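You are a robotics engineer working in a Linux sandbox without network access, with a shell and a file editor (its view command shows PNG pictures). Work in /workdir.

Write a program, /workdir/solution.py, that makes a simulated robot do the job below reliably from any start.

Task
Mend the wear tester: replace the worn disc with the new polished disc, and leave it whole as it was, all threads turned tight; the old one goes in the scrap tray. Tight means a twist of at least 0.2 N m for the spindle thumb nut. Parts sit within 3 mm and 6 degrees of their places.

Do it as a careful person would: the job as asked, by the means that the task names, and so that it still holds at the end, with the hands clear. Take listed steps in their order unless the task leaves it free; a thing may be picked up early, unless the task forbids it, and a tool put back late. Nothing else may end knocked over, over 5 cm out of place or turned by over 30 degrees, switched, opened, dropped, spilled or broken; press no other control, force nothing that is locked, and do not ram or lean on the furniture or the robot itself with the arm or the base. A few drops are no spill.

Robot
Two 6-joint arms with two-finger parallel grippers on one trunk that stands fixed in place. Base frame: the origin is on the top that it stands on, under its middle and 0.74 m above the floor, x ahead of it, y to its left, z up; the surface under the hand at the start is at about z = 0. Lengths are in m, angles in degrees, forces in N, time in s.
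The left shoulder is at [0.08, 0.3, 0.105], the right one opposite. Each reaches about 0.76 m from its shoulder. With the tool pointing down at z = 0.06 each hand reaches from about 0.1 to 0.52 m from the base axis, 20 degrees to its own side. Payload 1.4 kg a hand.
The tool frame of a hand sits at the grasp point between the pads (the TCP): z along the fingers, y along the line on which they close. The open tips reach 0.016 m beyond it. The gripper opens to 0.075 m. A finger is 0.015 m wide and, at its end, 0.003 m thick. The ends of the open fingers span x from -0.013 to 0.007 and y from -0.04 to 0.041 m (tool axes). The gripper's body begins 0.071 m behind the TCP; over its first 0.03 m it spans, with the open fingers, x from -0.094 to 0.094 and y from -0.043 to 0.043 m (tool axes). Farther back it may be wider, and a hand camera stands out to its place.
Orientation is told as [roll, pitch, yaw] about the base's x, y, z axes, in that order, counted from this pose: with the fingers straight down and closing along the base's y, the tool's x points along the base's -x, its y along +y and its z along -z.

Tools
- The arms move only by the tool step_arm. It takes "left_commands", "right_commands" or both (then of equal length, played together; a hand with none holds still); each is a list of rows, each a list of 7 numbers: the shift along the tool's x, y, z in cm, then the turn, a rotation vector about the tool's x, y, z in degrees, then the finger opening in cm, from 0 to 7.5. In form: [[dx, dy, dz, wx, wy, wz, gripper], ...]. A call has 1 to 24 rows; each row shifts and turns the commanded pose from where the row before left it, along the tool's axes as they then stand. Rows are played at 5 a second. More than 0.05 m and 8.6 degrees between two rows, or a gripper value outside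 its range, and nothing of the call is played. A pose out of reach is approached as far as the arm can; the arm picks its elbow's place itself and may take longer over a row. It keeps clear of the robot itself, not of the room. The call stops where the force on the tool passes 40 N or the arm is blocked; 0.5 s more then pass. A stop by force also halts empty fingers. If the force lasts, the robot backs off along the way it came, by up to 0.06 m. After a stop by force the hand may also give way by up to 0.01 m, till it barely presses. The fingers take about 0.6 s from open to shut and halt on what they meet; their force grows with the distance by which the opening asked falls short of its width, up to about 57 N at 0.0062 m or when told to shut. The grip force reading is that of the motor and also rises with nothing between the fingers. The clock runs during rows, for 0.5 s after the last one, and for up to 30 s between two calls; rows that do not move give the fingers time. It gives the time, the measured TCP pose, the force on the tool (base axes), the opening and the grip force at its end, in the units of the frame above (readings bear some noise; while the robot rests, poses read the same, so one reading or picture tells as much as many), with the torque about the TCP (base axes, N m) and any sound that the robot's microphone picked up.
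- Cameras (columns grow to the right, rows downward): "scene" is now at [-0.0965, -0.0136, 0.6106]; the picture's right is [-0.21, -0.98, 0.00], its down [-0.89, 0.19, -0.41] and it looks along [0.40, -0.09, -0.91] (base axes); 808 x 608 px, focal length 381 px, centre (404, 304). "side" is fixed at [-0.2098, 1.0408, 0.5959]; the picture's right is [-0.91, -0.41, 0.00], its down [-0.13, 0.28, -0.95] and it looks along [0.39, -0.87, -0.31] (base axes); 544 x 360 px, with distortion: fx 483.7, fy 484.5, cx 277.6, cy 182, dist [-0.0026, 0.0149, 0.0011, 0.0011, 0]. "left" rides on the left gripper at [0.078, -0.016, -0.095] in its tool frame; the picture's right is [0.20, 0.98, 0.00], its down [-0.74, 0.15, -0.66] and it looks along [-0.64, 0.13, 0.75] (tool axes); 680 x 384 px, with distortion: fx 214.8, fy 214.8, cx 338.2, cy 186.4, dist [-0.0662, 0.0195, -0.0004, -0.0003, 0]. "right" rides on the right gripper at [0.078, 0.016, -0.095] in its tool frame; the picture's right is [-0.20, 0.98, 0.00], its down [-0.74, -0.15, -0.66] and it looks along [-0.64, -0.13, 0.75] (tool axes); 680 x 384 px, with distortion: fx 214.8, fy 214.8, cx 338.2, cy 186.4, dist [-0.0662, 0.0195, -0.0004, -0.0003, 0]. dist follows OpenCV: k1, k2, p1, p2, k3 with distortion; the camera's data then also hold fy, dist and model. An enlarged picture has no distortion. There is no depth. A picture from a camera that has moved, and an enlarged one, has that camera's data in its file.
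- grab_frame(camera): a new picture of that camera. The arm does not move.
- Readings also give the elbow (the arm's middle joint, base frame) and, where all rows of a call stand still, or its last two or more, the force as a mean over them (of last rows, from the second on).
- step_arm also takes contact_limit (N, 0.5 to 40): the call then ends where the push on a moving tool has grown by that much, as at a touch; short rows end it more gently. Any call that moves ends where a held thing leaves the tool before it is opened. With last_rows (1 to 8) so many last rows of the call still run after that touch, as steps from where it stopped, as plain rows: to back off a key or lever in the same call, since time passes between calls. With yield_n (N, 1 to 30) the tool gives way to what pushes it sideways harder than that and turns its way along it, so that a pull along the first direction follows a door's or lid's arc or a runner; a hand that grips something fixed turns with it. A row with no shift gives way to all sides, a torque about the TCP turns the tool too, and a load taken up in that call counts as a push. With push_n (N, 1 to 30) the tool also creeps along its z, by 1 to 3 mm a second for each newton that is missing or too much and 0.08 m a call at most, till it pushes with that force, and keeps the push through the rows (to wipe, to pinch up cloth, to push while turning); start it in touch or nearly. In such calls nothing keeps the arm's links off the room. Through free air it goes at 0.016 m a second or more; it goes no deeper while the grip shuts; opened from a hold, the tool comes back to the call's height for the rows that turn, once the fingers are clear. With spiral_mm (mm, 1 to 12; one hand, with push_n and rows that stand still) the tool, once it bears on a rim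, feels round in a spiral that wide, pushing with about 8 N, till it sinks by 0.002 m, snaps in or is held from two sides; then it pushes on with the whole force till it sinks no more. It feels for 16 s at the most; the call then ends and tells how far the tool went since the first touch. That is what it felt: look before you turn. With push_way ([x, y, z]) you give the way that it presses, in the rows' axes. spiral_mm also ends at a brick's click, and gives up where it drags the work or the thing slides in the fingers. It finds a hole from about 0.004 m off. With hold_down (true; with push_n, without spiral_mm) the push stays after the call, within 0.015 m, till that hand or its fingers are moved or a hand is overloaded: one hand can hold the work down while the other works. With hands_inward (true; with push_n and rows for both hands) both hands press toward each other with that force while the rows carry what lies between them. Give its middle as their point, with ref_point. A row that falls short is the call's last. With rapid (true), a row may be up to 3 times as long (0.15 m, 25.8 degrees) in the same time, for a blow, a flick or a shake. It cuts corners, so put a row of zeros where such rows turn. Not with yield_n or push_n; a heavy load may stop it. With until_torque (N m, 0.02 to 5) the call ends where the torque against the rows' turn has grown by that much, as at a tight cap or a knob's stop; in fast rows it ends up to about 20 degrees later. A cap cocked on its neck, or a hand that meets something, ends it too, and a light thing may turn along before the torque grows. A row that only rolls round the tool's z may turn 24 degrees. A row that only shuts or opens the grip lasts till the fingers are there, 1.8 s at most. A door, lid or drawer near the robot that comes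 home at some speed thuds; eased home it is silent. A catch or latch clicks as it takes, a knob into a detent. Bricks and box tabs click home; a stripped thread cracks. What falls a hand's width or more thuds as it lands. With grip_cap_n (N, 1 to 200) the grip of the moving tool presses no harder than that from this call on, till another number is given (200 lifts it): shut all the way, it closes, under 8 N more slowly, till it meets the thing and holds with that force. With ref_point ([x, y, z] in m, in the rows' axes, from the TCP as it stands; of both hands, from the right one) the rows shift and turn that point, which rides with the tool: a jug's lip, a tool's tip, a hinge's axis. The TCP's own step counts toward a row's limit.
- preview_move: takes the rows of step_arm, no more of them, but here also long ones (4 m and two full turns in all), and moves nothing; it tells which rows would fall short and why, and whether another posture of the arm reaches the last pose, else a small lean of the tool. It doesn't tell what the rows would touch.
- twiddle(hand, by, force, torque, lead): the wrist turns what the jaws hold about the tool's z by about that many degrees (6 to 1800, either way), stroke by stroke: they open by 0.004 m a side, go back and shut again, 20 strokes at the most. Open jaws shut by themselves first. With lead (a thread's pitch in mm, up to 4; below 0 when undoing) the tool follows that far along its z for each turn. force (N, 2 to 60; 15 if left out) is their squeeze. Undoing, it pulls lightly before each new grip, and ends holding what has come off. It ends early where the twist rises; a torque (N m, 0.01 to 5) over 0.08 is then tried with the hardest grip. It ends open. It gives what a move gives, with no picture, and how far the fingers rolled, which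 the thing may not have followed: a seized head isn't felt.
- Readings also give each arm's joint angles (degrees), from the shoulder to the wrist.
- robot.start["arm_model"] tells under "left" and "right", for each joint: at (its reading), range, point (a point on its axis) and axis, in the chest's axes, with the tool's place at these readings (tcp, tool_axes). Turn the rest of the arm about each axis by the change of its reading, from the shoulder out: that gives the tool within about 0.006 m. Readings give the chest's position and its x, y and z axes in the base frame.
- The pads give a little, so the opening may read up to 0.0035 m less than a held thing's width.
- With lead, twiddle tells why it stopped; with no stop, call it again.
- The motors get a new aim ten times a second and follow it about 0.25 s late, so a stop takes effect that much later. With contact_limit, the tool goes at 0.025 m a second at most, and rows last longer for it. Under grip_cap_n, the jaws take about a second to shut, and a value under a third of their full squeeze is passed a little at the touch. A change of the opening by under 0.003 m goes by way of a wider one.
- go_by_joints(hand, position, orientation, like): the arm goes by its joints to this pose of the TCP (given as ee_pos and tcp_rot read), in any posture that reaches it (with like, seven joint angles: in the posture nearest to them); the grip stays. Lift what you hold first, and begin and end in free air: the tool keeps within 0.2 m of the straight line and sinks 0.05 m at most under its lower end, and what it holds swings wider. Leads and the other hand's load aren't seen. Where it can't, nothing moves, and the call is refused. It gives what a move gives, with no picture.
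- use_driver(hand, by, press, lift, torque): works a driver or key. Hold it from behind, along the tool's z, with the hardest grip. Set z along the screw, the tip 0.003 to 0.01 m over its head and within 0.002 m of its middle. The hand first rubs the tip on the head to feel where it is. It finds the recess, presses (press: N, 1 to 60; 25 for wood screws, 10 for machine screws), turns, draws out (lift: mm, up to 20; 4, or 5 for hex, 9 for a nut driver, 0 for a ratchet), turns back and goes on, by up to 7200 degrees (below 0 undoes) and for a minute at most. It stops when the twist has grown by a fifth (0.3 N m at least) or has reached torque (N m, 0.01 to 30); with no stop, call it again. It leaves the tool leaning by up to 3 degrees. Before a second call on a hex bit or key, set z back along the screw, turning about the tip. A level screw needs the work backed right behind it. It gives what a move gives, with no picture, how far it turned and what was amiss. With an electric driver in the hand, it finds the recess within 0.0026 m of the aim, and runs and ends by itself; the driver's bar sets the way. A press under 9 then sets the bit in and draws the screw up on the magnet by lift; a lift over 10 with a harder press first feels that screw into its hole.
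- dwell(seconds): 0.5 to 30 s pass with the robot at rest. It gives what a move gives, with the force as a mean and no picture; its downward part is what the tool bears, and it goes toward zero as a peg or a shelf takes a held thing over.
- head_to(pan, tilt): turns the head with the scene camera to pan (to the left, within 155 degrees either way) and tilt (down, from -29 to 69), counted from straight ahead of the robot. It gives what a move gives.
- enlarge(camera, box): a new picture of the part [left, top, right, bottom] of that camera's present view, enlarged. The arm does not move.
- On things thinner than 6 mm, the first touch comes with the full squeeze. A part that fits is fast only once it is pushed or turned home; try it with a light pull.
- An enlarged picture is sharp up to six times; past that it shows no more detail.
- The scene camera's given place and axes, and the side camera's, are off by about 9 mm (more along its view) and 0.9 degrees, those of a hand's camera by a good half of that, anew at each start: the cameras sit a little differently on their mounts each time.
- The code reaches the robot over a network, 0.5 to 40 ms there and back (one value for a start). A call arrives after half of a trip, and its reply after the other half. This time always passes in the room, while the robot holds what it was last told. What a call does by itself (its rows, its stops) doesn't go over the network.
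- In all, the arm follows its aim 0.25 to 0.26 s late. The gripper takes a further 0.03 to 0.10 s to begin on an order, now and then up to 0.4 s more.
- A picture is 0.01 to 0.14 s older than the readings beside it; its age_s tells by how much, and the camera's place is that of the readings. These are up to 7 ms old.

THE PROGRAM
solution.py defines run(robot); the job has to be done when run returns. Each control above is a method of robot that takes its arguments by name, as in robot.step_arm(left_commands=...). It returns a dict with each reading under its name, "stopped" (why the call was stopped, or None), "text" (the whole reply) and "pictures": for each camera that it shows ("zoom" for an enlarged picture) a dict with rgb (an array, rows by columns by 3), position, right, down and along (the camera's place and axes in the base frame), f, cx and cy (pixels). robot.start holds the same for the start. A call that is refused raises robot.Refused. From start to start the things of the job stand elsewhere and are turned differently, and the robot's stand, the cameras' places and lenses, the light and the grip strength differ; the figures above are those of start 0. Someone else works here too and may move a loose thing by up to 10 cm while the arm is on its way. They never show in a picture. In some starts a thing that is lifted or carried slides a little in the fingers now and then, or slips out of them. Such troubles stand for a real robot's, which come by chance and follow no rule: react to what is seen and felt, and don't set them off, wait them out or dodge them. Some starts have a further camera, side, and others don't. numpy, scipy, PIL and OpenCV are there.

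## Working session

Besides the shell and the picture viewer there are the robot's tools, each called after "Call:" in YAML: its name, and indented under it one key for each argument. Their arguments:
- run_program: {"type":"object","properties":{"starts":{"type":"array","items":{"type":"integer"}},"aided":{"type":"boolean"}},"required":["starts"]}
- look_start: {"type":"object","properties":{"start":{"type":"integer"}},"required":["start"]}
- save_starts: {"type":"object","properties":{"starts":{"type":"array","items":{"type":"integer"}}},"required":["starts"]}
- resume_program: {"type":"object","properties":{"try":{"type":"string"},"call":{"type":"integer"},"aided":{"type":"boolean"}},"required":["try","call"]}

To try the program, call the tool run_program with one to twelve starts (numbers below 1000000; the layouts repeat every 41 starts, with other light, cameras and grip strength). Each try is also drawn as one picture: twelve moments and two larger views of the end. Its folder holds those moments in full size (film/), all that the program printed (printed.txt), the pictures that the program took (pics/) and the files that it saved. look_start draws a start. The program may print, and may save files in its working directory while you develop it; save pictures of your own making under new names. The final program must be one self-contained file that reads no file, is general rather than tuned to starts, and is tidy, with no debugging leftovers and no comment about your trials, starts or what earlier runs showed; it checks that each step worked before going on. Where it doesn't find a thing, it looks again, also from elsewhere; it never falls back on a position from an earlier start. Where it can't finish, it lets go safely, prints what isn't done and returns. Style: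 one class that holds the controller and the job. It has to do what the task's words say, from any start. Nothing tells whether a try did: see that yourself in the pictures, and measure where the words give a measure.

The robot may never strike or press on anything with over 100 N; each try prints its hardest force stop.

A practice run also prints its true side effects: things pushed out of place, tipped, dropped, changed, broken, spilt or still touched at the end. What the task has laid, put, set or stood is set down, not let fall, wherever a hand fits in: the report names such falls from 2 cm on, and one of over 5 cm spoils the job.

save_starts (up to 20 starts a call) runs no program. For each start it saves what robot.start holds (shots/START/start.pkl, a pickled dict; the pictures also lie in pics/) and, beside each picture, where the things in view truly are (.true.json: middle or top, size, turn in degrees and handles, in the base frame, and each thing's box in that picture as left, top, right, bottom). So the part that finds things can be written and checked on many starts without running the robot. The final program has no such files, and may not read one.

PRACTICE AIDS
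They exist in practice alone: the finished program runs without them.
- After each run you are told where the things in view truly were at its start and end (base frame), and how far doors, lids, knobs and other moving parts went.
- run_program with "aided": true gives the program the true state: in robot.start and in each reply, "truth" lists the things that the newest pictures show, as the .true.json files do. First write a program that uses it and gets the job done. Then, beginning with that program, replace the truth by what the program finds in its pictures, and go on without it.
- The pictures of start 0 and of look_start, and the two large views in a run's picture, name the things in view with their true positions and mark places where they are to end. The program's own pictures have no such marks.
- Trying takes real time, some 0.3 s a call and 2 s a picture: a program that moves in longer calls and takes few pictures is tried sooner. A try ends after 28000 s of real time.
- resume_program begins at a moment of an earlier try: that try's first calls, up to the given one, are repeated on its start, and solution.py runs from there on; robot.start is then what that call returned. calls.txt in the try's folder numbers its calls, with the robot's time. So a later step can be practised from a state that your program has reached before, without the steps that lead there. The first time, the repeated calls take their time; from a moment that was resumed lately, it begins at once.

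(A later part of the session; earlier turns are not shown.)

```bash
cd /workdir/dev; sed -n 1,370p p7_job.py
```

```text
# ---------------------------------------------------------------- the job

class WearTesterRepair:
    """Strips the tester, swaps its disc and builds it up again.

    Poses are kept in the base frame as the scene camera sees it. Each hand's readings are corrected
    by what its own camera shows. A step that goes wrong raises RuntimeError and is tried again.
    """

    def __init__(self, robot):
        self.robot = robot
        self.right, self.left = self.hands = [self.make_hand(name) for name in ('right', 'left')]
        self.active = self.right
        self.pin_known = False
        self.scene_error = np.eye(4)
        self.places = {name: (support, seat(name, support)) for name, support in AS_FOUND.items()}
        self.table = np.zeros(GRID.shape[:2])
        self.stray = np.ones(GRID.shape[:2])
        self.note(robot.start)
        for hand in self.hands:
            hand.aim = hand.read
            hand.home = hand.read

    def make_hand(self, name):
        start = self.robot.start
        return NS(name=name, arm=arm_geometry(start['arm_model'][name], np.array(start['chest position'])),
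                  lens=start['pictures'][name], mount=nominal_mount(name), calibrated=False, offset=np.zeros(3), skew=np.eye(4),
                  errors={}, trim=np.zeros(6), opening=WIDE_OPEN, holds=None)

    # ------------------------------------------------------------ readings and moves

    def note(self, reply):
        for hand in self.hands:
            if hand.name + '_ee_pos' in reply:
                hand.read = shift(*reply[hand.name + '_ee_pos'])
                hand.read[:3, :3] = Rotation.from_euler('xyz', reply[hand.name + '_tcp_rot'], degrees=True).as_matrix()
                hand.read = hand.read @ FINGERS_DOWN
                hand.gap = reply[hand.name + '_finger_gap']
                hand.twist = reply[hand.name + '_ft_torque'][2]
        return reply

    def skew_at(self, hand, T):
        plane = turn(z=polar(hand.arm, T)[0])
        return plane @ hand.skew @ inv(plane)

    def pose(self, hand):
        """Where the tool truly is."""
        return at(self.skew_at(hand, hand.read) @ hand.read, hand.read[:3, 3] + hand.offset)

    def as_read(self, hand, T):
        """What the readings say when the tool truly is at T."""
        T = at(T, T[:3, 3] - hand.offset)
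        return at(inv(self.skew_at(hand, T)) @ T, T[:3, 3])

    def learn_pose(self, hand, T, near):
        """Notes that the tool truly is at T; the readings' error is remembered for the thing nearby."""
        plane = turn(z=polar(hand.arm, hand.read)[0])
        hand.offset = T[:3, 3] - hand.read[:3, 3]
        hand.skew = at(inv(plane) @ T @ inv(hand.read) @ plane, 0)
        hand.errors[near] = hand.offset, hand.skew

    def play(self, hand, rows, **options):
        """Plays rows; after a stop the robot's aim is where the tool stands."""
        self.active = hand
        for first in range(0, len(rows), 24):
            reply = self.note(self.robot.step_arm(**{hand.name + '_commands': rows[first:first + 24]}, **options))
            if reply['stopped'] or any('out of reach' in key for key in reply):
                hand.aim, hand.trim = hand.read, np.zeros(6)
                return False
        return True

    def follow(self, hand, aims, pace=8 * MM, rest=1, **options):
        """Takes the robot's aim through these poses by at most pace a row; tells whether it got to the end."""
        rows, swing = [], min(pace * 6, (20 if options.get('rapid') else 8) * DEG)
        for aim in aims:
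            d = difference(aim, hand.aim)
            count = int(max(np.linalg.norm(d[:3]) / pace, np.linalg.norm(d[3:]) / swing)) + 1
            poses = [blend(hand.aim, aim, k / count) for k in range(count + 1)]
            for A, B in zip(poses, poses[1:]):
                step = inv(A) @ B
                rows.append([*step[:3, 3] * 100, *rotvec(step) / DEG, hand.opening * 100])
            hand.aim = aim
        rows += [[0] * 6 + [hand.opening * 100]] * rest
        ended = self.play(hand, [[float(v) for v in row] for row in rows], **options)
        self.check_hold(hand)
        return ended

    def drive(self, hand, goals, pace=8 * MM, rest=1, **options):
        """Like follow, but for true poses of the tool."""
        return self.follow(hand, [nudged(self.as_read(hand, goal), hand.trim) for goal in goals], pace, rest, **options)

    def move(self, hand, goals, pace=8 * MM, **options):
        if not self.drive(hand, goals, pace, **options):
            raise RuntimeError(f'the {hand.name} arm was stopped on its way')

    def descend(self, hand, goal, tolerance=1 * MM, tries=3, height_counts=True):
        """Comes down on the goal and takes up the joints' lag, at the last with a hop."""
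        lags = []
        for attempt in range(tries):
            lags.append(np.clip(difference(hand.aim, hand.read), -MOST_LAG, MOST_LAG))
            hand.trim = lags[-1] if attempt < 2 else np.r_[(lags[1] + lags[-1])[:2] / 2, lags[1][2:]]
            self.move(hand, [raised(goal, 10 * MM)] * (attempt > 1) + [goal], 6 * MM)
            miss = difference(goal, self.pose(hand))
            if np.linalg.norm(miss * (1, 1, 0.7 if height_counts else 0.2, 0.05, 0.05, 0.05)) < tolerance:
                break
            if np.linalg.norm(miss[3:]) < 0.6 * DEG:
                goal = at(self.pose(hand), goal[:3, 3])
        return miss

    def set_fingers(self, hand, opening):
        hand.opening = min(opening, WIDE_OPEN)
        self.follow(hand, [], rest=3)

    def grip(self, hand, name):
        self.set_fingers(hand, 0.0)
        if abs(hand.gap - THINGS[name].width + 0.5 * MM) > 4 * MM:
            raise RuntimeError(f'the fingers did not close on the {name}')

    def check_hold(self, hand):
        if hand.holds and hand.gap < THINGS[hand.holds].width - 6 * MM:
            name, hand.holds = hand.holds, None
            self.places[name] = ('lost', self.where(name))
            raise RuntimeError(f'the {name} slipped out of the fingers')

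    # ------------------------------------------------------------ what is where

    def root(self, name):
        """The thing that stands on the table and bears this one (or a hand, or 'lost')."""
        support = self.places.get(name, ('lost',))[0]
        return name if support == 'table' else self.root(support) if support in THINGS else support

    def where(self, name):
        support, local = self.places[name]
        if support in THINGS:
            return self.where(support) @ local
        holder = [hand for hand in self.hands if hand.name == support]
        return self.pose(holder[0]) @ local if holder else local

    def lose(self, name):
        self.places[name] = ('lost', self.where(name))
        raise RuntimeError(f'the {name} is not where it was')

    def bodies(self, root):
        return [(THINGS[name].solids, self.where(name)) for name in self.places if self.root(name) == root]

    def standing(self, but=None):
        """All bodies on the table, but those of one root."""
        return [body for name, (support, _) in self.places.items() if support == 'table' and name != but
                for body in self.bodies(name)]

    def assign(self, name, support, local):
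        self.places[name] = (support, local)
        if name == 'bridge' and self.places['pin'][0] == 'bridge':
            pin = self.places['pin'][1]
            self.places['pin'] = ('bridge', shift(SEATS['pin', 'bridge'][0] * MM, 0, -PIN_DROP.get(support, PIN_DROP['hand']))
                                  @ turn(z=yaw_of(pin)))

    def extent(self, name):
        """How far a part, with what it bears and what goes through it, reaches below and above its foot."""
        bodies = [(THINGS[name].solids, np.eye(4))]
        bodies += [(THINGS[other].solids, local) for other, (support, local) in self.places.items() if support == name]
        heights = corners_of(bodies)[:, 2]
        return max(-heights.min(), 0.0), max(heights.max(), engagement(name, self.places[name][0]))

    def gripper(self, hand):
        return finger_solids(hand.gap) + GRIPPER_BODY, self.pose(hand)

    def links(self, hand, read):
        """The arm as segments with their radii."""
        joints = [hand.arm.base, *posture(hand.arm, read).joints]
        return list(zip(joints, joints[1:], (0.05, 0.055, 0.05, 0.045)))

    # ------------------------------------------------------------ looking

    def picture(self, camera, box=None):
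        if box is None:
            return self.robot.grab_frame(camera=camera)['pictures'][camera]
        return self.robot.enlarge(camera=camera, box=box)['pictures']['zoom']

    def scene_view(self, box=None):
        view = make_view(self.picture('scene', box))
        view.pose = self.scene_error @ view.pose
        return view

    def hand_view(self, hand, points=None):
        """A picture by the hand's camera, enlarged on these points."""
        lens = make_view(hand.lens, self.pose(hand) @ hand.mount)
        return make_view(self.picture(hand.name, None if points is None else zoom_box(lens, points)), lens.pose)

    def fit(self, view, bodies, others, pivot, sigma, search, spacing=2.5 * MM):
        return fit_shapes([view], bodies, others, pivot, np.array(sigma), search, spacing)

    def calibrate(self, hand):
        """Finds how the camera sits on the hand from the outline of the open fingers."""
        fingers = self.gripper(hand)
        outline = np.vstack([line for solid in fingers[0] for line in solid.lines])
        view = self.hand_view(hand, padded(carry(fingers[1], outline), 8 * MM))
        found = self.fit(view, [(fingers[0] + BACKDROP, fingers[1])], [], fingers[1], [0.004] * 3 + [0.006] * 3,
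                         0.012, 1.5 * MM)
        if found.share > 0.6:
            hand.mount = inv(fingers[1]) @ inv(found.motion) @ fingers[1] @ hand.mount
            hand.calibrated = True

    def hidden(self, view, but=None):
        """Pixels of a view where the robot or a known thing hides the table."""
        clouds = [corners_of([([solid], T)]) for solids, T in self.standing(but) for solid in solids if len(solid.corners)]
        clouds = [padded(cloud, 12 * MM) for cloud in clouds] + [padded(np.array([POLE[0], 0.3 * UP]), 1.4 * POLE[2])]
        for hand in self.hands:
            solids, T = self.gripper(hand)
            clouds += [padded(corners_of([([solid], T)]), 5 * MM) for solid in solids]
            if np.linalg.norm(view.pose[:3, 3] - T[:3, 3]) > 0.15:
                clouds += [padded(np.array([a, b]), 1.2 * radius) for a, b, radius in self.links(hand, hand.read)]
                clouds += [corners_of([(CAMERA_BODY, T)] + self.bodies(hand.name))]
        return outline_mask(view, clouds)

    def survey(self, hand=None):
        """Notes where the table is bare and where things other than the job's stand."""
        view = self.hand_view(hand) if hand else self.scene_view()
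        colours, seen = top_view(view, self.hidden(view), 0.0)
        if hand:
            seen &= np.linalg.norm((GRID - self.pose(hand)[:3, 3])[..., :2], axis=-1) < 0.1
        bare = cv2.medianBlur(likeness(colours, GREEN).astype(np.float32), 3) > 0.3
        self.table[seen] = np.where(bare, 1, -1)[seen]
        self.map_strays()

    def map_strays(self):
        stray = cv2.morphologyEx((self.table < 0).astype(np.uint8), cv2.MORPH_OPEN, np.ones((5, 5))) > 0
        self.stray = (distance_transform_edt(~stray) - distance_transform_edt(stray)) * CELL

    def spot(self, name, hand=None):
        """Looks for a thing anywhere on the table, with the scene camera or a hand's."""
        wide = self.hand_view(hand) if hand else self.scene_view()
        others = self.standing(name) + [self.gripper(each) for each in self.hands]
        self.places[name] = ('table', np.eye(4))
        shape = [(solids, T) for solids, T in self.bodies(name)]
        best = NS(merit=0.0)
        for T in likely_places(wide, self.hidden(wide, name), THINGS[name], 4):
            bodies = [(solids, T @ local) for solids, local in shape]
            found = self.fit(wide, bodies + [TABLE], others, T, [0.02, 0.02, 0.008, 0.01, 0.01, 0.12], 0.02)
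            if found.merit > best.merit and abs(found.d[2]) < 0.035:
                best = NS(merit=found.merit, pose=found.motion @ T)
        if best.merit:
            bodies = [(solids, best.pose @ local) for solids, local in shape]
            points = padded(corners_of(bodies), 0.025)
            view = self.hand_view(hand, points) if hand else self.scene_view(zoom_box(wide, points))
            found = self.fit(view, bodies + [TABLE], others, best.pose, [0.01] * 3 + [0.02, 0.02, 0.05], 0.01)
            if found.share > 0.55 and found.count > 25:
                T = found.motion @ best.pose
                if name == 'tester' and not hand:
                    self.scene_error = upright(T, 0) @ inv(T) @ self.scene_error
                else:
                    T = at(T, back_project(view, project(view, T[:3, 3]), 0.0)[0])
                self.places[name] = ('table', upright(T, 0))
                self.table[sample(self.hidden(wide), project(wide, GRID)) > sample(self.hidden(wide, name), project(wide, GRID))] = 0
                self.map_strays()
                return True
        self.places[name] = ('lost', np.eye(4))
        return False

    def find(self, name):
        """Looks for a thing; where it doesn't show, with the arms elsewhere and by the right hand's camera."""
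        if self.spot(name):
            return
        for bearing in (45, 0, -50, 80):
            self.look_out(self.right, bearing)
            self.survey()
            if self.spot(name) or self.spot(name, self.right):
                return
        raise RuntimeError(f'the {name} is nowhere to be seen')

    def look_out(self, hand, bearing):
        self.travel(hand, from_polar(hand.arm, [bearing, 0.2, 0.21, -20, 0, 0]))

    def look_at(self, hand, name, rough=False):
        """Corrects the hand's pose, and the place of a thing on the table, by the hand's camera."""
        root = self.root(name)
        bodies, T = self.bodies(root), self.where(root)
        view = self.hand_view(hand, padded(corners_of(bodies), 0.03 if rough else 0.008))
        others = self.standing(root) + [self.gripper(hand)] + self.bodies(hand.name)
        large = not THINGS[root].width
        sigma = [0.003, 0.003, 0.002, 0.012, 0.012, 0.02]
        if rough:
            sigma = [0.01] * 3 + [0.05] * 3 if large else [0.01, 0.01, 0.004, 0.02, 0.02, 0.06]
        found = self.fit(view, bodies + [TABLE], others, raised(T, THINGS[root].height), sigma,
                         0.028 if rough else 0.006, 2.5 * MM if large else 1.2 * MM)
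        if found.share < 0.5 or found.count < 25:
            return False
        seen = found.motion @ T
        if root != 'tester':
            T = upright(seen, T[2, 3])
            self.places[root] = ('table', T)
        self.learn_pose(hand, T @ inv(seen) @ self.pose(hand), root)
        return True

    def look_at_part(self, hand, name, pivot, sigma):
        """Where the hand's camera sees a part that is thought to sit on its support, or None."""
        T = self.where(name)
        bodies = [(THINGS[name].solids, T)]
        view = self.hand_view(hand, padded(corners_of(bodies), 0.008))
        others = [body for body in self.standing() if body[0] is not THINGS[name].solids]
        found = self.fit(view, bodies, others + [self.gripper(hand), TABLE], pivot, sigma, 0.005, 1.2 * MM)
        return found.motion @ T if found.share > 0.4 and found.count > 20 else None

    def check_seat(self, hand, name):
        """Makes sure that a part sits where it was put."""
        self.look_at(hand, name)
        if self.look_at_part(hand, name, self.where(name), [0.001, 0.001, 0.002, 0.015, 0.015, 0.01]) is None:
            self.lose(name)
        if name == 'bridge':
            self.look_at_pin(hand)

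    def look_at_pin(self, hand):
        """Notes how the pin leans in its bush."""
        bush = self.where('bridge') @ shift(SEATS['pin', 'bridge'][0] * MM, 0, 12 * MM)
        seen = self.look_at_part(hand, 'pin', bush, [0.0002, 0.0002, 0.0002, 0.02, 0.02, 0.2])
        self.pin_known = seen is not None
        if self.pin_known:
            self.places['pin'] = ('bridge', inv(self.where('bridge')) @ seen)

    def look_at_load(self, hand):
        """Corrects how the held part sits in the fingers."""
        name = hand.holds
        T = self.where(name)
        bodies = [(THINGS[name].solids, T)]
        others = [body for body in self.bodies(hand.name) if body[0] is not THINGS[name].solids]
        view = self.hand_view(hand, padded(corners_of(bodies), 0.008))
        pivot = self.pose(hand)
        found = self.fit(view, bodies, others + self.standing() + [self.gripper(hand), TABLE], pivot,
                         [0.002, 0.0007, 0.002, 0.01, 0.04, 0.01], 0.005, 1.2 * MM)
        if found.share > 0.45 and found.count > 20:
            self.places[name] = (hand.name, inv(pivot) @ found.motion @ T)

    # ------------------------------------------------------------ planning

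    def room(self, hand, T):
        return posture(hand.arm, self.as_read(hand, T)).room

    def reachable(self, hand, T):
        """T, leaning outward as far as it takes to be within reach."""
        q = polar(hand.arm, T)
        choices = (from_polar(hand.arm, q - (0, 0, 0, lean, 0, 0)) for lean in np.arange(0, 45, 1.5))
        return next((choice for choice in choices if self.room(hand, choice) > 3.5), T)

    def clearance(self, hand, T, cloud, bodies):
        """The room between a cloud that rides on the tool and known things or the robot, and stray things."""
        points = carry(T, cloud)
        links = self.links(hand, self.as_read(hand, T))[:2]
        links += [link for other in self.hands if other is not hand for link in self.links(other, other.read)]
        gaps = [distance_to_segment(points, a, b).min() - radius for a, b, radius in links + [POLE]]
        return min(distance_to_bodies(points, bodies).min(), points[:, 2].min(), *gaps), cell_values(self.stray, points).min()

    def obstacles(self, hand, but=None):
        bodies = [(THINGS[name].solids, self.where(name)) for name in self.places
                  if but not in (name, self.places[name][0]) and self.root(name) in THINGS]
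        return bodies + [self.gripper(other) for other in self.hands if other is not hand]

    def best_stance(self, hand, name, place, grip, spins, rise):
        """The best of the turns about a part's axis for the tool to work there and rise: (merit, tool pose)."""
        cloud = hand_cloud(min(THINGS[name].width + 2 * FINGER_ROOM, WIDE_OPEN))
        cloud, bodies = cloud[cloud[:, 2] < -12 * MM], self.obstacles(hand, name)
        best = (-np.inf, None)
        for spin in spins:
            T = place @ turn(z=spin) @ grip
            room = min(self.room(hand, T), self.room(hand, raised(T, rise)))
            merit = 0.3 * min(room, 12) - (polar(hand.arm, T)[5] / 80) ** 2
            if merit + 5 > best[0]:
                known, stray = self.clearance(hand, T, cloud, bodies)
                merit += 0.2 * min(known, 20 * MM) / MM + min(stray, 0.02) / 0.02 - 20 * (room < 1 or known < 3 * MM)
```

```bash
cd /workdir/dev; sed -n 371,705p p7_job.py; cat hook.py ed.py lg.sh
```

```text
                best = max(best, (merit, T), key=lambda stance: stance[0])
        return best

    def spins(self, name, support):
        """The turns about its axis that a part may have on a support."""
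        return np.arange(0, 360, THINGS[name].symmetry if THINGS[name].symmetry and support == 'tester' else 10)

    def plan_grasp(self, name, target, hands):
        """The hand, and the tool's pose on a part, that suit both where it lies and where it is to go."""
        part, support, plans = THINGS[name], self.places[name][0], []
        tips = part.tips if support in THINGS else max(part.tips, 0.8 * MM)
        place = upright(self.where(name), self.where(name)[2, 3])
        for hand in hands:
            for rank, lean in enumerate(part.leans):
                for flip in (0, 180) if part.symmetry == 360 else (0,):
                    grip = turn(z=flip) @ grip_on(part, lean, tips)
                    if name == 'bridge':  # the pin has to rise between the gripper's body and its camera
                        grip = shift(SEATS['pin', 'bridge'][0] * MM) @ turn(z=flip) @ shift(0.02 + 0.09 * np.tan(lean * DEG)) @ grip_on(part, lean, tips)
                    merit, T = self.best_stance(hand, name, place, grip, np.arange(0, 360, part.symmetry or 10),
                                                engagement(name, support) + 0.008)
                    if target != 'table':
                        merit = min(merit, self.stance_on(hand, name, target, grip)[0])
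                    plans.append((merit - 0.15 * rank - 0.5 * (hand is self.left), hand, inv(self.where(name)) @ T))
        return max(plans, key=lambda plan: plan[0])

    def stance_on(self, hand, name, target, grip):
        return self.best_stance(hand, name, self.where(target) @ seat(name, target), grip, self.spins(name, target),
                                engagement(name, target) + 0.008)

    def parking(self, hand, name, grip):
        """A tool pose that sets the held part down on bare table, clear of everything."""
        part = THINGS[name]
        taken = (self.table < 1) | (distance_to_bodies((GRID + 0.005 * UP).reshape(-1, 3), self.standing())
                                    .reshape(self.table.shape) < 0.005)
        free = distance_transform_edt(~taken) * CELL
        spine = np.outer(np.linspace(-1, 1, 7), (part.outline[1] - part.outline[3], 0, 0))
        heading = yaw_of(grip @ FINGERS_DOWN)
        spots = []
        for bearing in np.arange(-110, 111, 5):
            for radius in np.arange(0.19, 0.39, 0.015):
                for roll in (0, -30, 30, -60, 60) if part.symmetry == 360 else (0,):
                    place = shift(*hand.arm.base) @ turn(z=bearing) @ shift(radius) @ turn(z=roll - heading)
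                    margin = cell_values(free, carry(place, spine)).min() - part.outline[3]
                    far = np.linalg.norm(place[:2, 3] - self.where('tester')[:2, 3])
                    spots.append((min(margin, 0.055) / 0.012 - far / 0.25 - abs(radius - 0.27) / 0.15 - abs(roll) / 150,
                                  margin, place))
        spots = sorted((spot for spot in spots if spot[1] > 0.012), key=lambda spot: -spot[0])[:25]
        stances = [(merit + stance[0], stance[1]) for merit, _, place in spots for stance in
                   [self.best_stance(hand, name, place, grip, [0] if part.symmetry else (0, -30, 30), 0.03)]]
        if not stances:
            raise RuntimeError(f'there is no free place for the {name}')
        return max(stances, key=lambda stance: stance[0])[1]

    def travel(self, hand, goal):
        """Goes to a pose in free air by the lowest and shortest way that is clear."""
        cloud = hand_cloud(round(max(hand.gap, hand.opening), 2))
        if hand.holds:
            cloud = np.vstack([cloud] + [carry(inv(self.pose(hand)) @ T, surface_points(solids, 0.012))
                                         for solids, T in self.bodies(hand.name)])
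        bodies = self.obstacles(hand)
        start, end = polar(hand.arm, self.pose(hand)), polar(hand.arm, goal)
        best = (-np.inf, None)
        for inward in (0.0, 0.05, 0.1, 0.16):
            for lift in (0.0, 0.03, 0.06, 0.1, 0.15):
                height = min(max(start[2], end[2]) + lift, max(start[2], end[2], 0.25))
                radius = max(max(start[1], end[1]) - inward, 0.18)
                corners = [start, np.r_[start[:2], height, start[3:]], np.r_[start[0], min(start[1], radius), height, start[3:]],
                           np.r_[end[0], min(end[1], radius), height, end[3:]], np.r_[end[:2], height, end[3:]], end]
                cost = lift / 0.1 + inward / 0.1
                if 12 - cost < best[0]:
                    continue
                path = [self.reachable(hand, from_polar(hand.arm, a + (b - a) * k / n)) for a, b in zip(corners, corners[1:])
                        for n in [int(np.ceil(np.linalg.norm((b - a) / (6, 0.025, 0.025, 6, 6, 6))))] for k in range(1, n + 1)]
                gaps = np.array([self.clearance(hand, T, cloud, bodies) for T in path or [goal]])
                ends = np.minimum(gaps[0], gaps[-1])
                known, stray = np.minimum(gaps.min(0) - np.minimum(ends, (0.025, 0.015)), 0)
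                merit = 12 + known / (2 * MM) + stray / 0.015 - cost
                best = max(best, (merit, path or [goal]), key=lambda way: way[0])
        hand.trim = hand.trim * 0
        self.move(hand, best[1], 0.03)

    # ------------------------------------------------------------ handling parts

    def hover_over(self, hand, name, goal):
        """Brings the tool to a pose over a thing and makes sure that the thing is there."""
        root = self.root(name)
        hand.offset, hand.skew = hand.errors.get(root, (hand.offset, hand.skew))
        self.travel(hand, self.reachable(hand, goal))
        if not self.look_at(hand, name, rough=True):
            self.lose(root)

    def pick(self, hand, name, grasp):
        part, support = THINGS[name], self.places[name][0]
        tips = carry(grasp, FINGERTIP)[2]
        threaded = (name, support) == ('nut', 'tester')

        def goal(height=0.0):
            return raised(self.where(name) @ grasp, height)

        hand.opening = NUT_OPENING if threaded else min(part.width + 2 * FINGER_ROOM, WIDE_OPEN)
        self.hover_over(hand, name, goal(self.extent(name)[1] - tips + 0.025))
        self.descend(hand, self.reachable(hand, goal(min(part.height - tips + 0.006, 0.022))), tries=1)
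        if threaded:
            self.unscrew(hand, goal())
            self.assign(name, hand.name, inv(grasp))
        else:
            self.look_at(hand, name)
            self.descend(hand, goal(), 1.2 * MM)
            self.grip(hand, name)
            self.assign(name, hand.name, centred(inv(self.pose(hand)) @ self.where(name), part))
        hand.holds = name
        clear = raised(self.pose(hand), engagement(name, support) + 0.008)
        self.move(hand, [clear, self.reachable(hand, raised(clear, 0.018 + self.extent(name)[0]))], 6 * MM)
        self.look_at_load(hand)

    def touch_down(self, hand, goal, force=6):
        """Lowers the load until it bears on something; gives its height over the goal."""
        self.drive(hand, [raised(goal, -0.006 - force * MM)], 3 * MM, contact_limit=force)
        return self.pose(hand)[2, 3] - goal[2, 3]

    def release(self, hand, name, support, local):
        hand.holds = None
        self.assign(name, support, local)
        self.set_fingers(hand, THINGS[name].width + 2 * FINGER_ROOM)
        rise = self.where(name)[2, 3] + self.extent(name)[1] + 0.02 - carry(self.pose(hand), FINGERTIP)[2]
        self.move(hand, [self.reachable(hand, raised(self.pose(hand), rise * k / 3)) for k in (1, 2, 3)], 0.012)

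    def set_down(self, hand):
        name = hand.holds
        self.survey()
        goal = self.parking(hand, name, inv(self.places[name][1]))
        drop = self.extent(name)[0]
        self.travel(hand, self.reachable(hand, raised(goal, drop + 0.04)))
        self.descend(hand, raised(goal, drop + 0.012), tries=1)
        self.touch_down(hand, goal)
        self.learn_pose(hand, raised(self.pose(hand), -self.where(name)[2, 3]), name)
        self.release(hand, name, 'table', upright(self.where(name), 0))

    def put_on(self, hand, target):
        name = hand.holds
        depth = engagement(name, target)
        T = self.stance_on(hand, name, target, inv(self.places[name][1]))[1]
        local = inv(self.where(target)) @ T @ self.places[name][1]

        def goal(height=0.0):
            return self.where(target) @ raised(local, height) @ inv(self.places[name][1])

        hover = depth + 0.028 + self.extent(name)[0] / 2
        if target == 'pin' and not self.pin_known:
            self.hover_over(hand, target, goal(hover) @ shift(-0.025))
            self.look_at_pin(hand)
        self.hover_over(hand, target, goal(hover))
        self.look_at_load(hand)
        self.descend(hand, self.reachable(hand, goal(depth + 0.012)), tries=1)
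        if name == 'nut':
            self.screw(hand, goal(THREAD))
        else:
            self.look_at(hand, target)
            self.descend(hand, goal(depth + 0.003), height_counts=False)
            self.pin_known = False
            high = self.touch_down(hand, goal(), 6)
            if 2 * MM < high < depth - 3 * MM and target != 'tray':
                high = self.touch_down(hand, goal(), 12)
            if high > (12 if target == 'tray' else 3) * MM:
                raise RuntimeError(f'the {name} did not go home')
        self.release(hand, name, target, local)
        if target != 'tray':
            self.check_seat(hand, name)

    # ------------------------------------------------------------ the thumb nut

    def rehearse(self, hand, T, way):
        """Rolls the tool from the pose T about the spindle, from end to end of the wrist's range, in the way
        that loosens (1) or tightens (-1). Gives this stroke with the aims that keep the tool on its course."""
        def rolled(spin):
            axis = self.where('tester')
            return axis @ turn(z=spin - polar(hand.arm, T)[5]) @ inv(axis) @ T

        free = [spin for spin in range(-120, 121, 5) if self.room(hand, rolled(spin)) > 6]
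        if len(free) < 10:
            raise RuntimeError('the nut is out of reach')
        spins, aims = np.linspace(min(free), max(free), 5)[::way], []
        for spin in spins:
            hand.trim = difference(hand.aim, hand.read)
            self.move(hand, [rolled(0)] * (not aims) + [rolled(spin)], 0.06, rapid=True)
            self.look_at(hand, 'tester')
            aims.append(nudged(hand.aim, difference(rolled(spin), self.pose(hand))))
        return NS(first=rolled(spins[0]), angle=spins[-1] - spins[0], aims=aims)

    def roll(self, hand, aims):
        if not self.follow(hand, aims, 0.06, rapid=True):
            raise RuntimeError(f'the {hand.name} wrist was stopped')

    def roll_back(self, hand, stroke, height):
        """Returns to the stroke's beginning and brings the whole stroke over the spindle at this height."""
        self.roll(hand, stroke.aims[-2::-1])
        if not self.look_at(hand, 'tester'):
            self.lose('tester')
        miss = difference(at(stroke.first, (*stroke.first[:2, 3], height)), self.pose(hand))
        stroke.aims = [nudged(aim, miss) for aim in stroke.aims]
        self.follow(hand, stroke.aims[:1], rest=0)

    def nut_rise(self):
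        return self.places['nut'][1][2, 3] - seat('nut', 'tester')[2, 3]

    def nut_level(self):
        """The tool's height when it grips the nut."""
        return self.where('nut')[2, 3] + THINGS['nut'].tips + FINGERTIP[2]

    def nut_turned(self, angle):
        rise = np.clip(self.nut_rise() + PITCH * angle / 360, 0, THREAD)
        self.places['nut'] = ('tester', raised(seat('nut', 'tester'), rise))

    def take_nut(self, hand, stroke):
        self.set_fingers(hand, NUT_OPENING)
        self.roll_back(hand, stroke, self.nut_level())
        self.grip(hand, 'nut')

    def comes_up(self, hand, level):
        """Tries the nut with a light pull; if it comes up from this level, it stays up."""
        aim, before = hand.aim, hand.read[2, 3]
        self.follow(hand, [raised(aim, 13 * MM)], 5 * MM)
        if hand.read[2, 3] - before > 3 * MM:
            self.look_at(hand, 'tester')
            if self.pose(hand)[2, 3] - level > 3 * MM:
                return True
        self.follow(hand, [aim], rest=0)
        return False

    def unscrew(self, hand, T):
        """Turns the nut off, stroke by stroke, and ends holding it."""
        stroke = self.rehearse(hand, T, 1)
        for _ in range(int(1.7 * THREAD / PITCH * 360 / stroke.angle)):
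            self.take_nut(hand, stroke)
            self.roll(hand, stroke.aims[1:])
            self.nut_turned(stroke.angle)
            if self.nut_rise() > THREAD - 2 * PITCH and self.comes_up(hand, self.nut_level()):
                return
        raise RuntimeError('the nut does not come off')

    def screw(self, hand, T):
        """Starts the held nut on the thread, which it meets with the tool at T, runs it down and tightens it."""
        stroke = self.rehearse(hand, raised(T, 9 * MM), -1)
        self.roll_back(hand, stroke, stroke.first[2, 3])
        self.descend(hand, raised(stroke.first, -6 * MM))
        self.move(hand, [raised(stroke.first, -15 * MM)], 3 * MM)
        self.follow(hand, [raised(aim, -14 * MM) for aim in stroke.aims[1:]], 0.03)
        stroke.aims = [raised(aim, -10 * MM) for aim in stroke.aims]
        self.follow(hand, stroke.aims[-1:], rest=0)
        if self.comes_up(hand, T[2, 3]):
            raise RuntimeError('the nut did not catch the thread')
        hand.holds = None
        self.places['nut'] = ('tester', raised(seat('nut', 'tester'), THREAD))
        self.nut_turned(stroke.angle)
        self.tighten(hand, stroke)

    def tighten(self, hand, stroke):
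        """Runs the nut down; near its seat in short steps, until the twist is great enough."""
        for _ in range(int(1.7 * THREAD / PITCH * 360 / -stroke.angle)):
            self.take_nut(hand, stroke)
            self.nut_turned(stroke.angle)
            if self.nut_rise() > PITCH / 3:
                self.roll(hand, stroke.aims[1:])
                continue
            for A, B in zip(stroke.aims, stroke.aims[1:]):
                for share in (0.25, 0.5, 0.75, 1.0):
                    self.roll(hand, [blend(A, B, share)])
                    if hand.twist > TIGHT:
                        return
        raise RuntimeError('the nut does not get tight')

    # ------------------------------------------------------------ the whole job

    def transfer(self, name, target):
        """Brings a part from wherever it is now to the target."""
        if self.places[name][0] == target:
            return
        hand = next((hand for hand in self.hands if hand.holds == name), None)
        if hand is None:
            _, hand, grasp = self.plan_grasp(name, target, self.hands if name == 'worn disc' else [self.right])
            self.make_way(hand)
            if not hand.calibrated:
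                self.calibrate(hand)
            self.pick(hand, name, grasp)
        if target == 'table':
            self.set_down(hand)
        else:
            self.put_on(hand, target)

    def make_way(self, hand):
        """Takes the other arm out of this one's way."""
        if hand is self.left:
            self.look_out(self.right, -20)
        elif np.linalg.norm(self.left.read[:3, 3] - self.left.home[:3, 3]) > 0.05:
            self.travel(self.left, self.left.home)

    def back_off(self):
        """After a setback: lifts the hand from among the things, and looks for what is lost."""
        hand = self.active
        if not hand.holds:
            self.set_fingers(hand, max(hand.gap + 2 * FINGER_ROOM, NUT_OPENING))
        lifted = [raised(self.pose(hand), rise) for rise in (0.015, 0.03, 0.045)]
        self.drive(hand, [self.reachable(hand, T) for T in lifted if T[2, 3] < 0.22])
        for name in [name for name, (support, _) in self.places.items() if support == 'lost']:
            self.find(name)

    def persist(self, action, *arguments):
        for attempt in range(5):
            try:
                if attempt:
                    self.back_off()
                return action(*arguments)
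            except RuntimeError as setback:
                print('Setback:', setback)
        raise RuntimeError('too many setbacks')

    def prepare(self):
        self.survey()
        self.calibrate(self.right)
        for name in ('tester', 'tray', 'stand'):
            self.find(name)
        self.look_out(self.right, polar(self.right.arm, self.where('tester'))[0])
        self.look_at(self.right, 'tester', rough=True)
        self.survey()

    def run(self, steps=STEPS):
        if 'stand' not in self.places:
            self.persist(self.prepare)
        for name, target in steps:
            self.persist(self.transfer, name, target)
        self.look_out(self.right, -20)


def run(robot):
    WearTesterRepair(robot).run()


# ================================================================ DEV HOOK (not in the final program)
import pickle as _pk, time as _tm, traceback as _tb, sys as _sys


class _Spy:
    def __init__(s, r): s._r = r; s.n = 0; s.start = r.start; s.Refused = r.Refused; s.truth = {t['name']: t for t in r.start.get('truth', [])}; s.last = r.start; s.t = 0
    def __getattr__(s, k):
        f = getattr(s._r, k)
        def g(**kw):
            rep = f(**kw); s.n += 1
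            for t in rep.get('truth', []): s.truth[t['name']] = t
            if 'time_s' in rep: s.t = rep['time_s']
            if 'right_ee_pos' in rep: s.last = rep
            ex = {a: b for a, b in rep.items() if not a.startswith(('left_', 'right_', 'chest', 'head', 'time', 'text', 'truth', 'pictures', 'stopped', 'right joints', 'left joints'))}
            if k in ('step_arm', 'twiddle', 'dwell') and (rep.get('stopped') or ex or k != 'step_arm'):
                h = kw.get('hand') or ('left' if 'left_commands' in kw else 'right')
                _log(f"  #{s.n} {k} {({a: b for a, b in kw.items() if 'commands' not in a})} STOP {rep.get('stopped')} {ex} F{rep[h + '_force']} M{rep[h + '_ft_torque']} gap {rep[h + '_finger_gap']}")
            return rep
        return g


_lines = []
def _log(t): _lines.append(t)
def _v(d): return '[%s|%s]' % (' '.join('%.1f' % x for x in np.asarray(d[:3]) * 1e3), ' '.join('%.1f' % x for x in np.asarray(d[3:]) / DEG))


class Dev(WearTesterRepair):
    fits = []
    def names(s, bodies):
        out = []
        for solids, T in bodies:
            n = [k for k, t in THINGS.items() if t.solids is solids]
            out.append((n[0] if n else 'TABLE' if solids is TABLE[0] else [h.gap for h in s.hands if solids[0] is finger_solids(h.gap)[0]][0], T))
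        return out
    def picture(s, camera, box=None):
        p = super().picture(camera, box); s.picno = (s.robot.n, camera if box is None else 'zoom', camera); return p
    def fit(s, view, bodies, others, pivot, sigma, search, spacing=2.5 * MM):
        f = super().fit(view, bodies, others, pivot, sigma, search, spacing); who = _sys._getframe(1).f_code.co_name
        b = s.names(bodies)
        s.fits.append(dict(pic=s.picno, who=who, pose=view.pose, bodies=b, others=s.names(others), pivot=pivot, sigma=sigma, search=search, spacing=spacing, motion=f.motion, share=f.share, count=f.count, reads={h.name: h.read for h in s.hands}, truth=dict(s.robot.truth)))
        _log(f'  #{s.picno[0]} fit{len(s.fits) - 1} {who} {[n for n, _ in b if isinstance(n, str)][-2:]} d{_v(f.d)} share {f.share:.2f} n {f.count} merit {f.merit:.2f}')
        return f
    def descend(s, hand, goal, *a, **k):
        n = s.robot.n; m = super().descend(hand, goal, *a, **k)
        _log(f"  #{s.robot.n} descend z {goal[2, 3] * 1e3:.1f} calls {s.robot.n - n} miss{_v(m)} trim{_v(hand.trim)} F{s.robot.last[hand.name + '_force']}"); return m
    def touch_down(s, hand, goal, *a):
        h = super().touch_down(hand, goal, *a); _log(f'  #{s.robot.n} touch high {h * 1e3:.1f} off{_v(difference(s.pose(hand), goal))}'); return h
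    def set_fingers(s, hand, o):
        super().set_fingers(hand, o); _log(f"  #{s.robot.n} fingers {o * 1e3:.0f} gap {hand.gap * 1e3:.1f} force {s.robot.last[hand.name + '_grasp_force']} F{s.robot.last[hand.name + '_force']}")
    def travel(s, hand, goal):
        t = _tm.process_time(); super().travel(hand, goal); _log(f'  #{s.robot.n} travel {hand.name} {np.round(polar(hand.arm, goal) * (1, 1e3, 1e3, 1, 1, 1)).astype(int)} cpu {_tm.process_time() - t:.1f}')
    def plan_grasp(s, *a):
        p = super().plan_grasp(*a); _log(f'  plan merit {p[0]:.1f} {p[1].name} {np.round(polar(p[1].arm, s.where(a[0]) @ p[2]) * (1, 1e3, 1e3, 1, 1, 1)).astype(int)}'); return p
    def back_off(s):
        _log(f'!! back off #{s.robot.n}'); super().back_off()
    def roll(s, hand, aims):
        super().roll(hand, aims)
        if len(aims) == 1: _log(f'  #{s.robot.n} twist {hand.twist}')
    def roll_back(s, hand, stroke, height):
        a = stroke.aims[0]; super().roll_back(hand, stroke, height); _log(f'  #{s.robot.n} back miss{_v(difference(stroke.aims[0], a))}')
    def comes_up(s, hand, level):
        z = hand.read[2, 3]; r = super().comes_up(hand, level); _log(f'  #{s.robot.n} pull {r} {(hand.read[2, 3] - z) * 1e3:.1f}'); return r
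    def transfer(s, name, target):
        _log(f'== {name} -> {target} #{s.robot.n} t={s.robot.t}')
        _pk.dump(({k: v for k, v in vars(s).items() if k != 'robot'}, STEPS.index((name, target))), open(f'state_{s.robot.n}.pkl', 'wb'))
        if (name, target) == STOP_AT: raise SystemExit
        try: return super().transfer(name, target)
        except RuntimeError as e: _log(f'!! #{s.robot.n} {e}'); raise


RESUME, STOP_AT = None, None


def run(robot):
    spy = _Spy(robot); k = 0
    if RESUME:
        job = Dev.__new__(Dev); st, k = _pk.load(open(RESUME, 'rb')); vars(job).update(st); job.robot = spy; job.note(robot.start); spy.n = int(RESUME.split('_')[-1][:-4])
    else: job = Dev(spy)
    try: job.run(STEPS[k:])
    except SystemExit: pass
    except Exception: _log(_tb.format_exc()[-900:]); print(_tb.format_exc().splitlines()[-1])
    open('log.txt', 'w').write('\n'.join(_lines) + '\n'); _pk.dump(job.fits, open('fits.pkl', 'wb'))
    print('calls', spy.n, 't', spy.t, 'cpu %.0f' % _tm.process_time())
import re
class Ed:
    def __init__(s,f): s.f='/workdir/dev/'+f; s.s=open(s.f).read()
    def swap(s,name,new):
        a=s.s.index('    def '+name+'('); m=re.search(r'\n    (def |# ----)|\n\ndef ',s.s[a+5:]); b=a+5+m.start()+1
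        s.s=s.s[:a]+(new.strip('\n')+'\n\n' if new else '')+s.s[b:]; return s.w()
    def fn(s,name,new):
        a=s.s.index('\ndef '+name+'(')+1; m=re.search(r'\n\n\n',s.s[a:]); b=a+m.start()+3 if m else len(s.s)
        s.s=s.s[:a]+(new.strip('\n')+('\n\n\n' if m else '\n') if new else '')+s.s[b:]; return s.w()
    def rep(s,a,b):
        assert s.s.count(a)==1,(s.s.count(a),a); s.s=s.s.replace(a,b); return s.w()
    def w(s): open(s.f,'w').write(s.s); return s
#!/bin/bash
# lg.sh run [from-regex]
d=$(ls -d /workdir/runs/$1* | head -1)
sed -E "s/STOP stopped in row ([0-9]+) \((right|left) hand\): the force on the tool changed by as much as was asked; the commanded pose now lies on the row's line, as far along as the tool got \{\}/TOUCH row \1/; s/, 'TABLE'//; s/ merit 0\.[0-9]+//; s/step_arm \{'contact_limit'/{lim/" $d/log.txt | awk -v p="${2:-.}" '$0~p{f=1} f' | grep -v '^    \|^  File' | cut -c1-${W:-420}
```

```bash
cd /workdir/dev; ./lg.sh 020_start1 "== worn disc" | head -70; echo ------; ./lg.sh 020_start23 "== worn disc" | head -50
```

```text
== worn disc -> tray #145 t=225.0
  plan merit 5.8 right [ 42 336  74  -8  -6 -37]
  #146 travel right [ 42 336 124  -8  -6 -37] cpu 0.0
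  #147 fit41 look_at ['tester'] d[-2.8 -1.2 0.6|-0.3 0.2 0.2] share 0.85 n 574
  #148 descend z 87.9 calls 1 miss[-1.3 -0.7 -3.2|-0.3 0.1 0.2] trim[0.7 1.7 1.3|-0.2 -0.2 0.0] F[1.2, -1.0, 1.3]
  #149 fit42 look_at ['tester'] d[-0.2 -0.3 -0.1|-0.3 0.0 0.0] share 0.86 n 508
  #150 descend z 74.0 calls 1 miss[-0.4 -0.5 -0.4|0.1 0.1 0.2] trim[-0.6 1.0 -1.9|-0.5 -0.1 0.2] F[0.8, -0.8, -0.1]
  #151 fingers 0 gap 56.3 force 54.1 F[0.6, -1.5, 0.6]
  #153 fit43 look_at_load ['worn disc'] d[1.1 0.2 -1.3|-0.4 -0.7 0.1] share 0.82 n 188
  #154 travel right [ 69 437  71  -9  -1  -4] cpu 0.1
  #155 fit44 look_at ['tray'] d[-0.3 -13.4 3.3|0.2 -1.0 -0.2] share 0.88 n 203
  #156 fit45 look_at_load ['worn disc'] d[0.2 0.0 -0.4|-0.1 0.0 0.0] share 0.90 n 207
  #157 descend z 54.3 calls 1 miss[-0.0 0.3 4.6|0.5 -0.4 -0.1] trim[-1.0 1.8 3.6|0.6 -0.3 0.3] F[1.9, 2.9, -0.8]
  #158 fit46 look_at ['tray'] d[0.1 -0.2 -0.4|0.0 -0.3 -0.1] share 0.99 n 266
  #159 descend z 45.3 calls 1 miss[0.5 0.5 0.5|0.1 -0.1 -0.0] trim[-1.0 2.1 8.3|1.1 -0.7 0.2] F[2.6, 4.3, -0.5]
  #160 {lim: 6} TOUCH row 4 F[-0.1, -1.0, -2.1] M[-0.05, 0.02, 0.02] gap 0.0563
  #160 touch high 18.5 off[-0.7 -1.2 18.5|-0.1 0.0 -0.1]
!! #160 the worn disc did not go home
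!! back off #160
== worn disc -> tray #161 t=247.6
  #162 travel right [ 67 435  70  -9  -1  -2] cpu 0.0
  #163 fit47 look_at ['tray'] d[-0.5 -0.4 -0.7|0.3 0.3 0.0] share 0.96 n 221
  #164 fit48 look_at_load ['worn disc'] d[-0.1 -0.0 0.1|0.1 -0.0 -0.0] share 0.90 n 207
  #165 descend z 54.4 calls 1 miss[0.2 -0.7 -0.3|-0.2 0.3 -0.1] trim[-0.4 -0.5 0.2|-0.4 0.2 0.1] F[0.5, 1.6, -1.5]
  #166 fit49 look_at ['tray'] d[0.5 0.5 0.2|-0.3 -0.2 0.1] share 0.99 n 256
  #167 descend z 45.4 calls 1 miss[0.0 -0.3 -1.3|-0.1 -0.1 0.0] trim[-0.1 -1.2 -0.1|-0.7 0.5 0.0] F[0.1, -0.8, -1.0]
  #168 {lim: 6} TOUCH row 4 F[-2.0, -5.3, -3.2] M[0.01, -0.01, 0.0] gap 0.0563
  #168 touch high 18.1 off[-0.7 -0.6 18.1|-0.3 0.3 -0.1]
!! #168 the worn disc did not go home
!! back off #168
== worn disc -> tray #169 t=255.2
  #170 travel right [ 67 435  70  -9  -1  -2] cpu 0.0
  #171 fit50 look_at ['tray'] d[0.0 -0.4 0.5|0.1 0.1 -0.1] share 0.91 n 213
  #172 fit51 look_at_load ['worn disc'] d[0.1 0.0 -0.1|-0.1 0.0 0.0] share 0.90 n 205
  #173 descend z 54.3 calls 1 miss[-0.5 -0.2 -0.7|0.1 0.1 -0.1] trim[-0.6 0.2 3.0|0.3 -0.3 0.1] F[1.1, 3.6, -1.1]
  #174 fit52 look_at ['tray'] d[-0.2 0.6 -0.3|-0.2 -0.1 0.1] share 0.99 n 253
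  #176 descend z 45.3 calls 2 miss[0.1 0.6 0.6|-0.1 0.0 -0.0] trim[-1.0 1.0 3.4|0.3 -0.3 -0.1] F[-0.6, -2.0, -3.0]
  #177 {lim: 6} TOUCH row 4 F[2.4, 6.4, -0.9] M[-0.13, 0.01, -0.02] gap 0.0563
  #177 touch high 22.3 off[1.2 0.4 22.3|0.3 -0.0 0.0]
!! #177 the worn disc did not go home
!! back off #177
== worn disc -> tray #178 t=263.6
  #179 travel right [ 67 434  70  -9  -1  -2] cpu 0.0
  #180 fit53 look_at ['tray'] d[1.3 1.9 -0.1|-1.6 0.2 0.1] share 0.86 n 196
  #181 fit54 look_at_load ['worn disc'] d[-0.0 -0.0 0.1|0.1 0.0 -0.0] share 0.91 n 209
  #182 descend z 54.4 calls 1 miss[0.1 0.1 -1.5|-0.6 -0.4 -0.2] trim[0.7 -0.6 -0.8|0.0 0.1 -0.2] F[-2.4, -4.5, -2.3]
  #183 fit55 look_at ['tray'] d[0.2 -0.9 -0.2|0.2 0.3 -0.1] share 0.81 n 203
  #184 descend z 45.4 calls 1 miss[0.3 -0.4 0.6|0.0 0.1 0.2] trim[0.8 -0.5 -2.2|-0.6 -0.3 -0.3] F[0.6, 0.6, -1.4]
  #185 {lim: 6} TOUCH row 5 F[-1.5, -2.5, -2.3] M[-0.02, -0.01, 0.03] gap 0.0563
  #185 touch high 15.9 off[-0.0 -0.7 15.9|-0.3 0.1 -0.3]
!! #185 the worn disc did not go home
!! back off #185
== worn disc -> tray #186 t=271.3
  #187 travel right [ 67 436  70  -9  -1  -2] cpu 0.0
  #188 fit56 look_at ['tray'] d[3.8 -0.3 0.8|0.9 -0.2 0.1] share 0.88 n 205
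  #189 fit57 look_at_load ['worn disc'] d[0.0 0.0 -0.1|-0.0 0.0 0.0] share 0.90 n 206
  #190 descend z 54.3 calls 1 miss[0.6 1.1 2.5|0.2 0.2 0.0] trim[0.9 -1.2 0.8|0.3 0.3 -0.0] F[-2.4, -2.8, -3.1]
  #191 fit58 look_at ['tray'] d[1.9 -2.2 -2.6|-0.5 2.3 -1.6] share 0.71 n 187
  #194 descend z 45.3 calls 3 miss[0.1 -0.6 -1.6|0.1 -0.0 0.0] trim[0.2 -1.5 0.7|-0.0 0.6 -0.5] F[0.9, 0.7, -1.5]
  #195 {lim: 6} TOUCH row 3 F[1.5, 1.9, -0.5] M[-0.06, 0.07, -0.01] gap 0.0563
  #195 touch high 22.8 off[-0.4 0.4 22.8|-0.1 0.2 0.1]
!! #195 the worn disc did not go home
Traceback (most recent call last):
RuntimeError: too many setbacks

------
== worn disc -> tray #149 t=251.8
  plan merit 5.1 right [ 37 361  74 -22   9  21]
  #151 travel right [ 37 361 124 -22   9  21] cpu 0.9
  #152 fit42 look_at ['tester'] d[-1.8 1.1 -2.6|0.2 0.0 -0.2] share 0.87 n 550
  #153 descend z 87.0 calls 1 miss[-1.7 -1.4 -2.2|-0.0 0.2 -0.1] trim[-0.1 1.5 0.7|-0.0 0.3 0.1] F[0.3, -0.8, 0.2]
  #154 fit43 look_at ['tester'] d[-0.3 -0.4 0.1|0.2 0.0 0.0] share 0.88 n 445
  #155 descend z 74.5 calls 1 miss[0.3 0.6 0.9|0.1 -0.1 -0.1] trim[-1.7 0.1 -1.5|-0.1 0.5 -0.0] F[0.3, 0.5, 0.8]
  #156 fingers 0 gap 56.2 force 57.1 F[1.5, 1.3, 1.9]
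  #158 fit44 look_at_load ['worn disc'] d[1.1 0.2 -0.7|0.2 -0.6 -0.1] share 0.80 n 186
  #159 travel right [ 62 532  71 -25   2   4] cpu 0.1
  #160 fit45 look_at ['tray'] d[-1.9 -0.4 3.1|0.0 -0.3 -0.0] share 0.89 n 196
  #161 fit46 look_at_load ['worn disc'] d[0.1 0.3 -1.0|0.2 1.2 -0.1] share 0.59 n 138
  #162 descend z 54.2 calls 1 miss[-0.7 1.2 7.1|0.9 -0.2 0.0] trim[-0.5 4.0 4.6|0.9 -0.5 0.1] F[0.9, 4.1, -0.4]
  #163 fit47 look_at ['tray'] d[-0.6 -0.4 -0.1|-0.1 -0.0 -0.1] share 0.90 n 258
  #165 descend z 45.2 calls 2 miss[-0.1 0.2 0.5|-0.0 -0.1 0.4] trim[-0.4 6.3 14.1|2.4 -0.8 -0.0] F[2.2, 3.2, -1.5]
  #166 {lim: 6} TOUCH row 2 F[-1.0, -2.5, -1.6] M[-0.02, -0.02, 0.05] gap 0.0562
  #166 touch high 20.0 off[-2.2 -4.0 20.0|-1.1 0.7 -0.4]
!! #166 the worn disc did not go home
!! back off #166
== worn disc -> tray #167 t=280.4
  #168 travel right [ 61 530  70 -25   3   4] cpu 0.0
  #169 fit48 look_at ['tray'] d[0.0 -0.5 -0.5|0.2 0.1 -0.0] share 0.88 n 195
  #170 fit49 look_at_load ['worn disc'] d[0.4 0.1 -0.6|0.1 0.2 -0.0] share 0.61 n 142
  #171 descend z 53.8 calls 1 miss[-0.2 -0.2 -2.8|0.1 0.2 0.1] trim[0.3 1.4 2.0|0.0 -0.2 0.1] F[0.5, 2.0, -1.3]
  #172 fit50 look_at ['tray'] d[-0.2 -0.1 -0.1|-0.1 -0.1 -0.1] share 0.89 n 198
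  #173 descend z 44.8 calls 1 miss[0.1 -0.6 2.1|0.3 -0.1 -0.0] trim[0.1 1.1 -0.8|0.1 0.0 0.2] F[1.1, 1.4, -1.6]
  #174 {lim: 6} TOUCH row 2 F[-0.9, -0.9, -1.7] M[0.02, -0.02, -0.05] gap 0.0562
  #174 touch high 18.8 off[-1.9 -3.3 18.8|-1.4 0.7 0.0]
!! #174 the worn disc did not go home
!! back off #174
== worn disc -> tray #175 t=287.4
  #176 travel right [ 61 531  70 -25   3   4] cpu 0.0
  #177 fit51 look_at ['tray'] d[0.2 -0.5 0.2|0.1 0.1 0.0] share 0.87 n 195
  #178 fit52 look_at_load ['worn disc'] d[0.1 0.0 -0.2|-0.0 0.0 0.0] share 0.61 n 140
  #179 descend z 53.7 calls 1 miss[-0.3 0.0 2.9|0.3 -0.0 0.1] trim[-0.0 0.9 -2.0|0.1 0.1 0.0] F[0.8, 1.4, -1.0]
  #180 fit53 look_at ['tray'] d[-0.4 -0.0 0.1|-0.2 -0.1 -0.0] share 0.87 n 226
  #183 descend z 44.7 calls 3 miss[0.3 -0.4 -0.3|-0.2 0.2 0.0] trim[1.0 1.9 6.0|1.0 -0.5 0.1] F[1.6, 2.6, -1.4]
  #184 {lim: 6} TOUCH row 2 F[-0.7, -1.8, -1.7] M[0.0, 0.03, -0.01] gap 0.0562
  #184 touch high 20.5 off[-3.0 -3.2 20.5|-0.9 0.7 0.1]
!! #184 the worn disc did not go home
!! back off #184
== worn disc -> tray #185 t=296.9
  #186 travel right [ 61 531  70 -25   3   4] cpu 0.0
  #187 fit54 look_at ['tray'] d[0.9 1.2 -0.4|0.2 0.1 0.1] share 0.85 n 189
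  #188 fit55 look_at_load ['worn disc'] d[0.1 -0.0 -0.1|-0.0 -0.0 0.0] share 0.64 n 147
  #189 descend z 53.7 calls 1 miss[-0.8 0.7 2.3|0.3 -0.1 0.1] trim[1.3 0.6 -1.6|0.1 -0.0 -0.1] F[1.2, 1.9, -1.8]
  #190 fit56 look_at ['tray'] d[-0.6 -0.3 0.3|-0.1 -0.0 -0.0] share 0.88 n 227
  #192 descend z 44.7 calls 2 miss[0.5 0.6 1.9|0.1 -0.0 -0.0] trim[0.6 1.7 6.6|0.7 -0.3 0.2] F[0.1, -0.3, -3.3]
  #193 {lim: 6} TOUCH row 3 F[3.8, 6.5, -0.4] M[-0.02, 0.01, 0.02] gap 0.0562
  #193 touch high 19.9 off[-2.1 -4.1 19.9|-1.2 0.7 -0.1]
```

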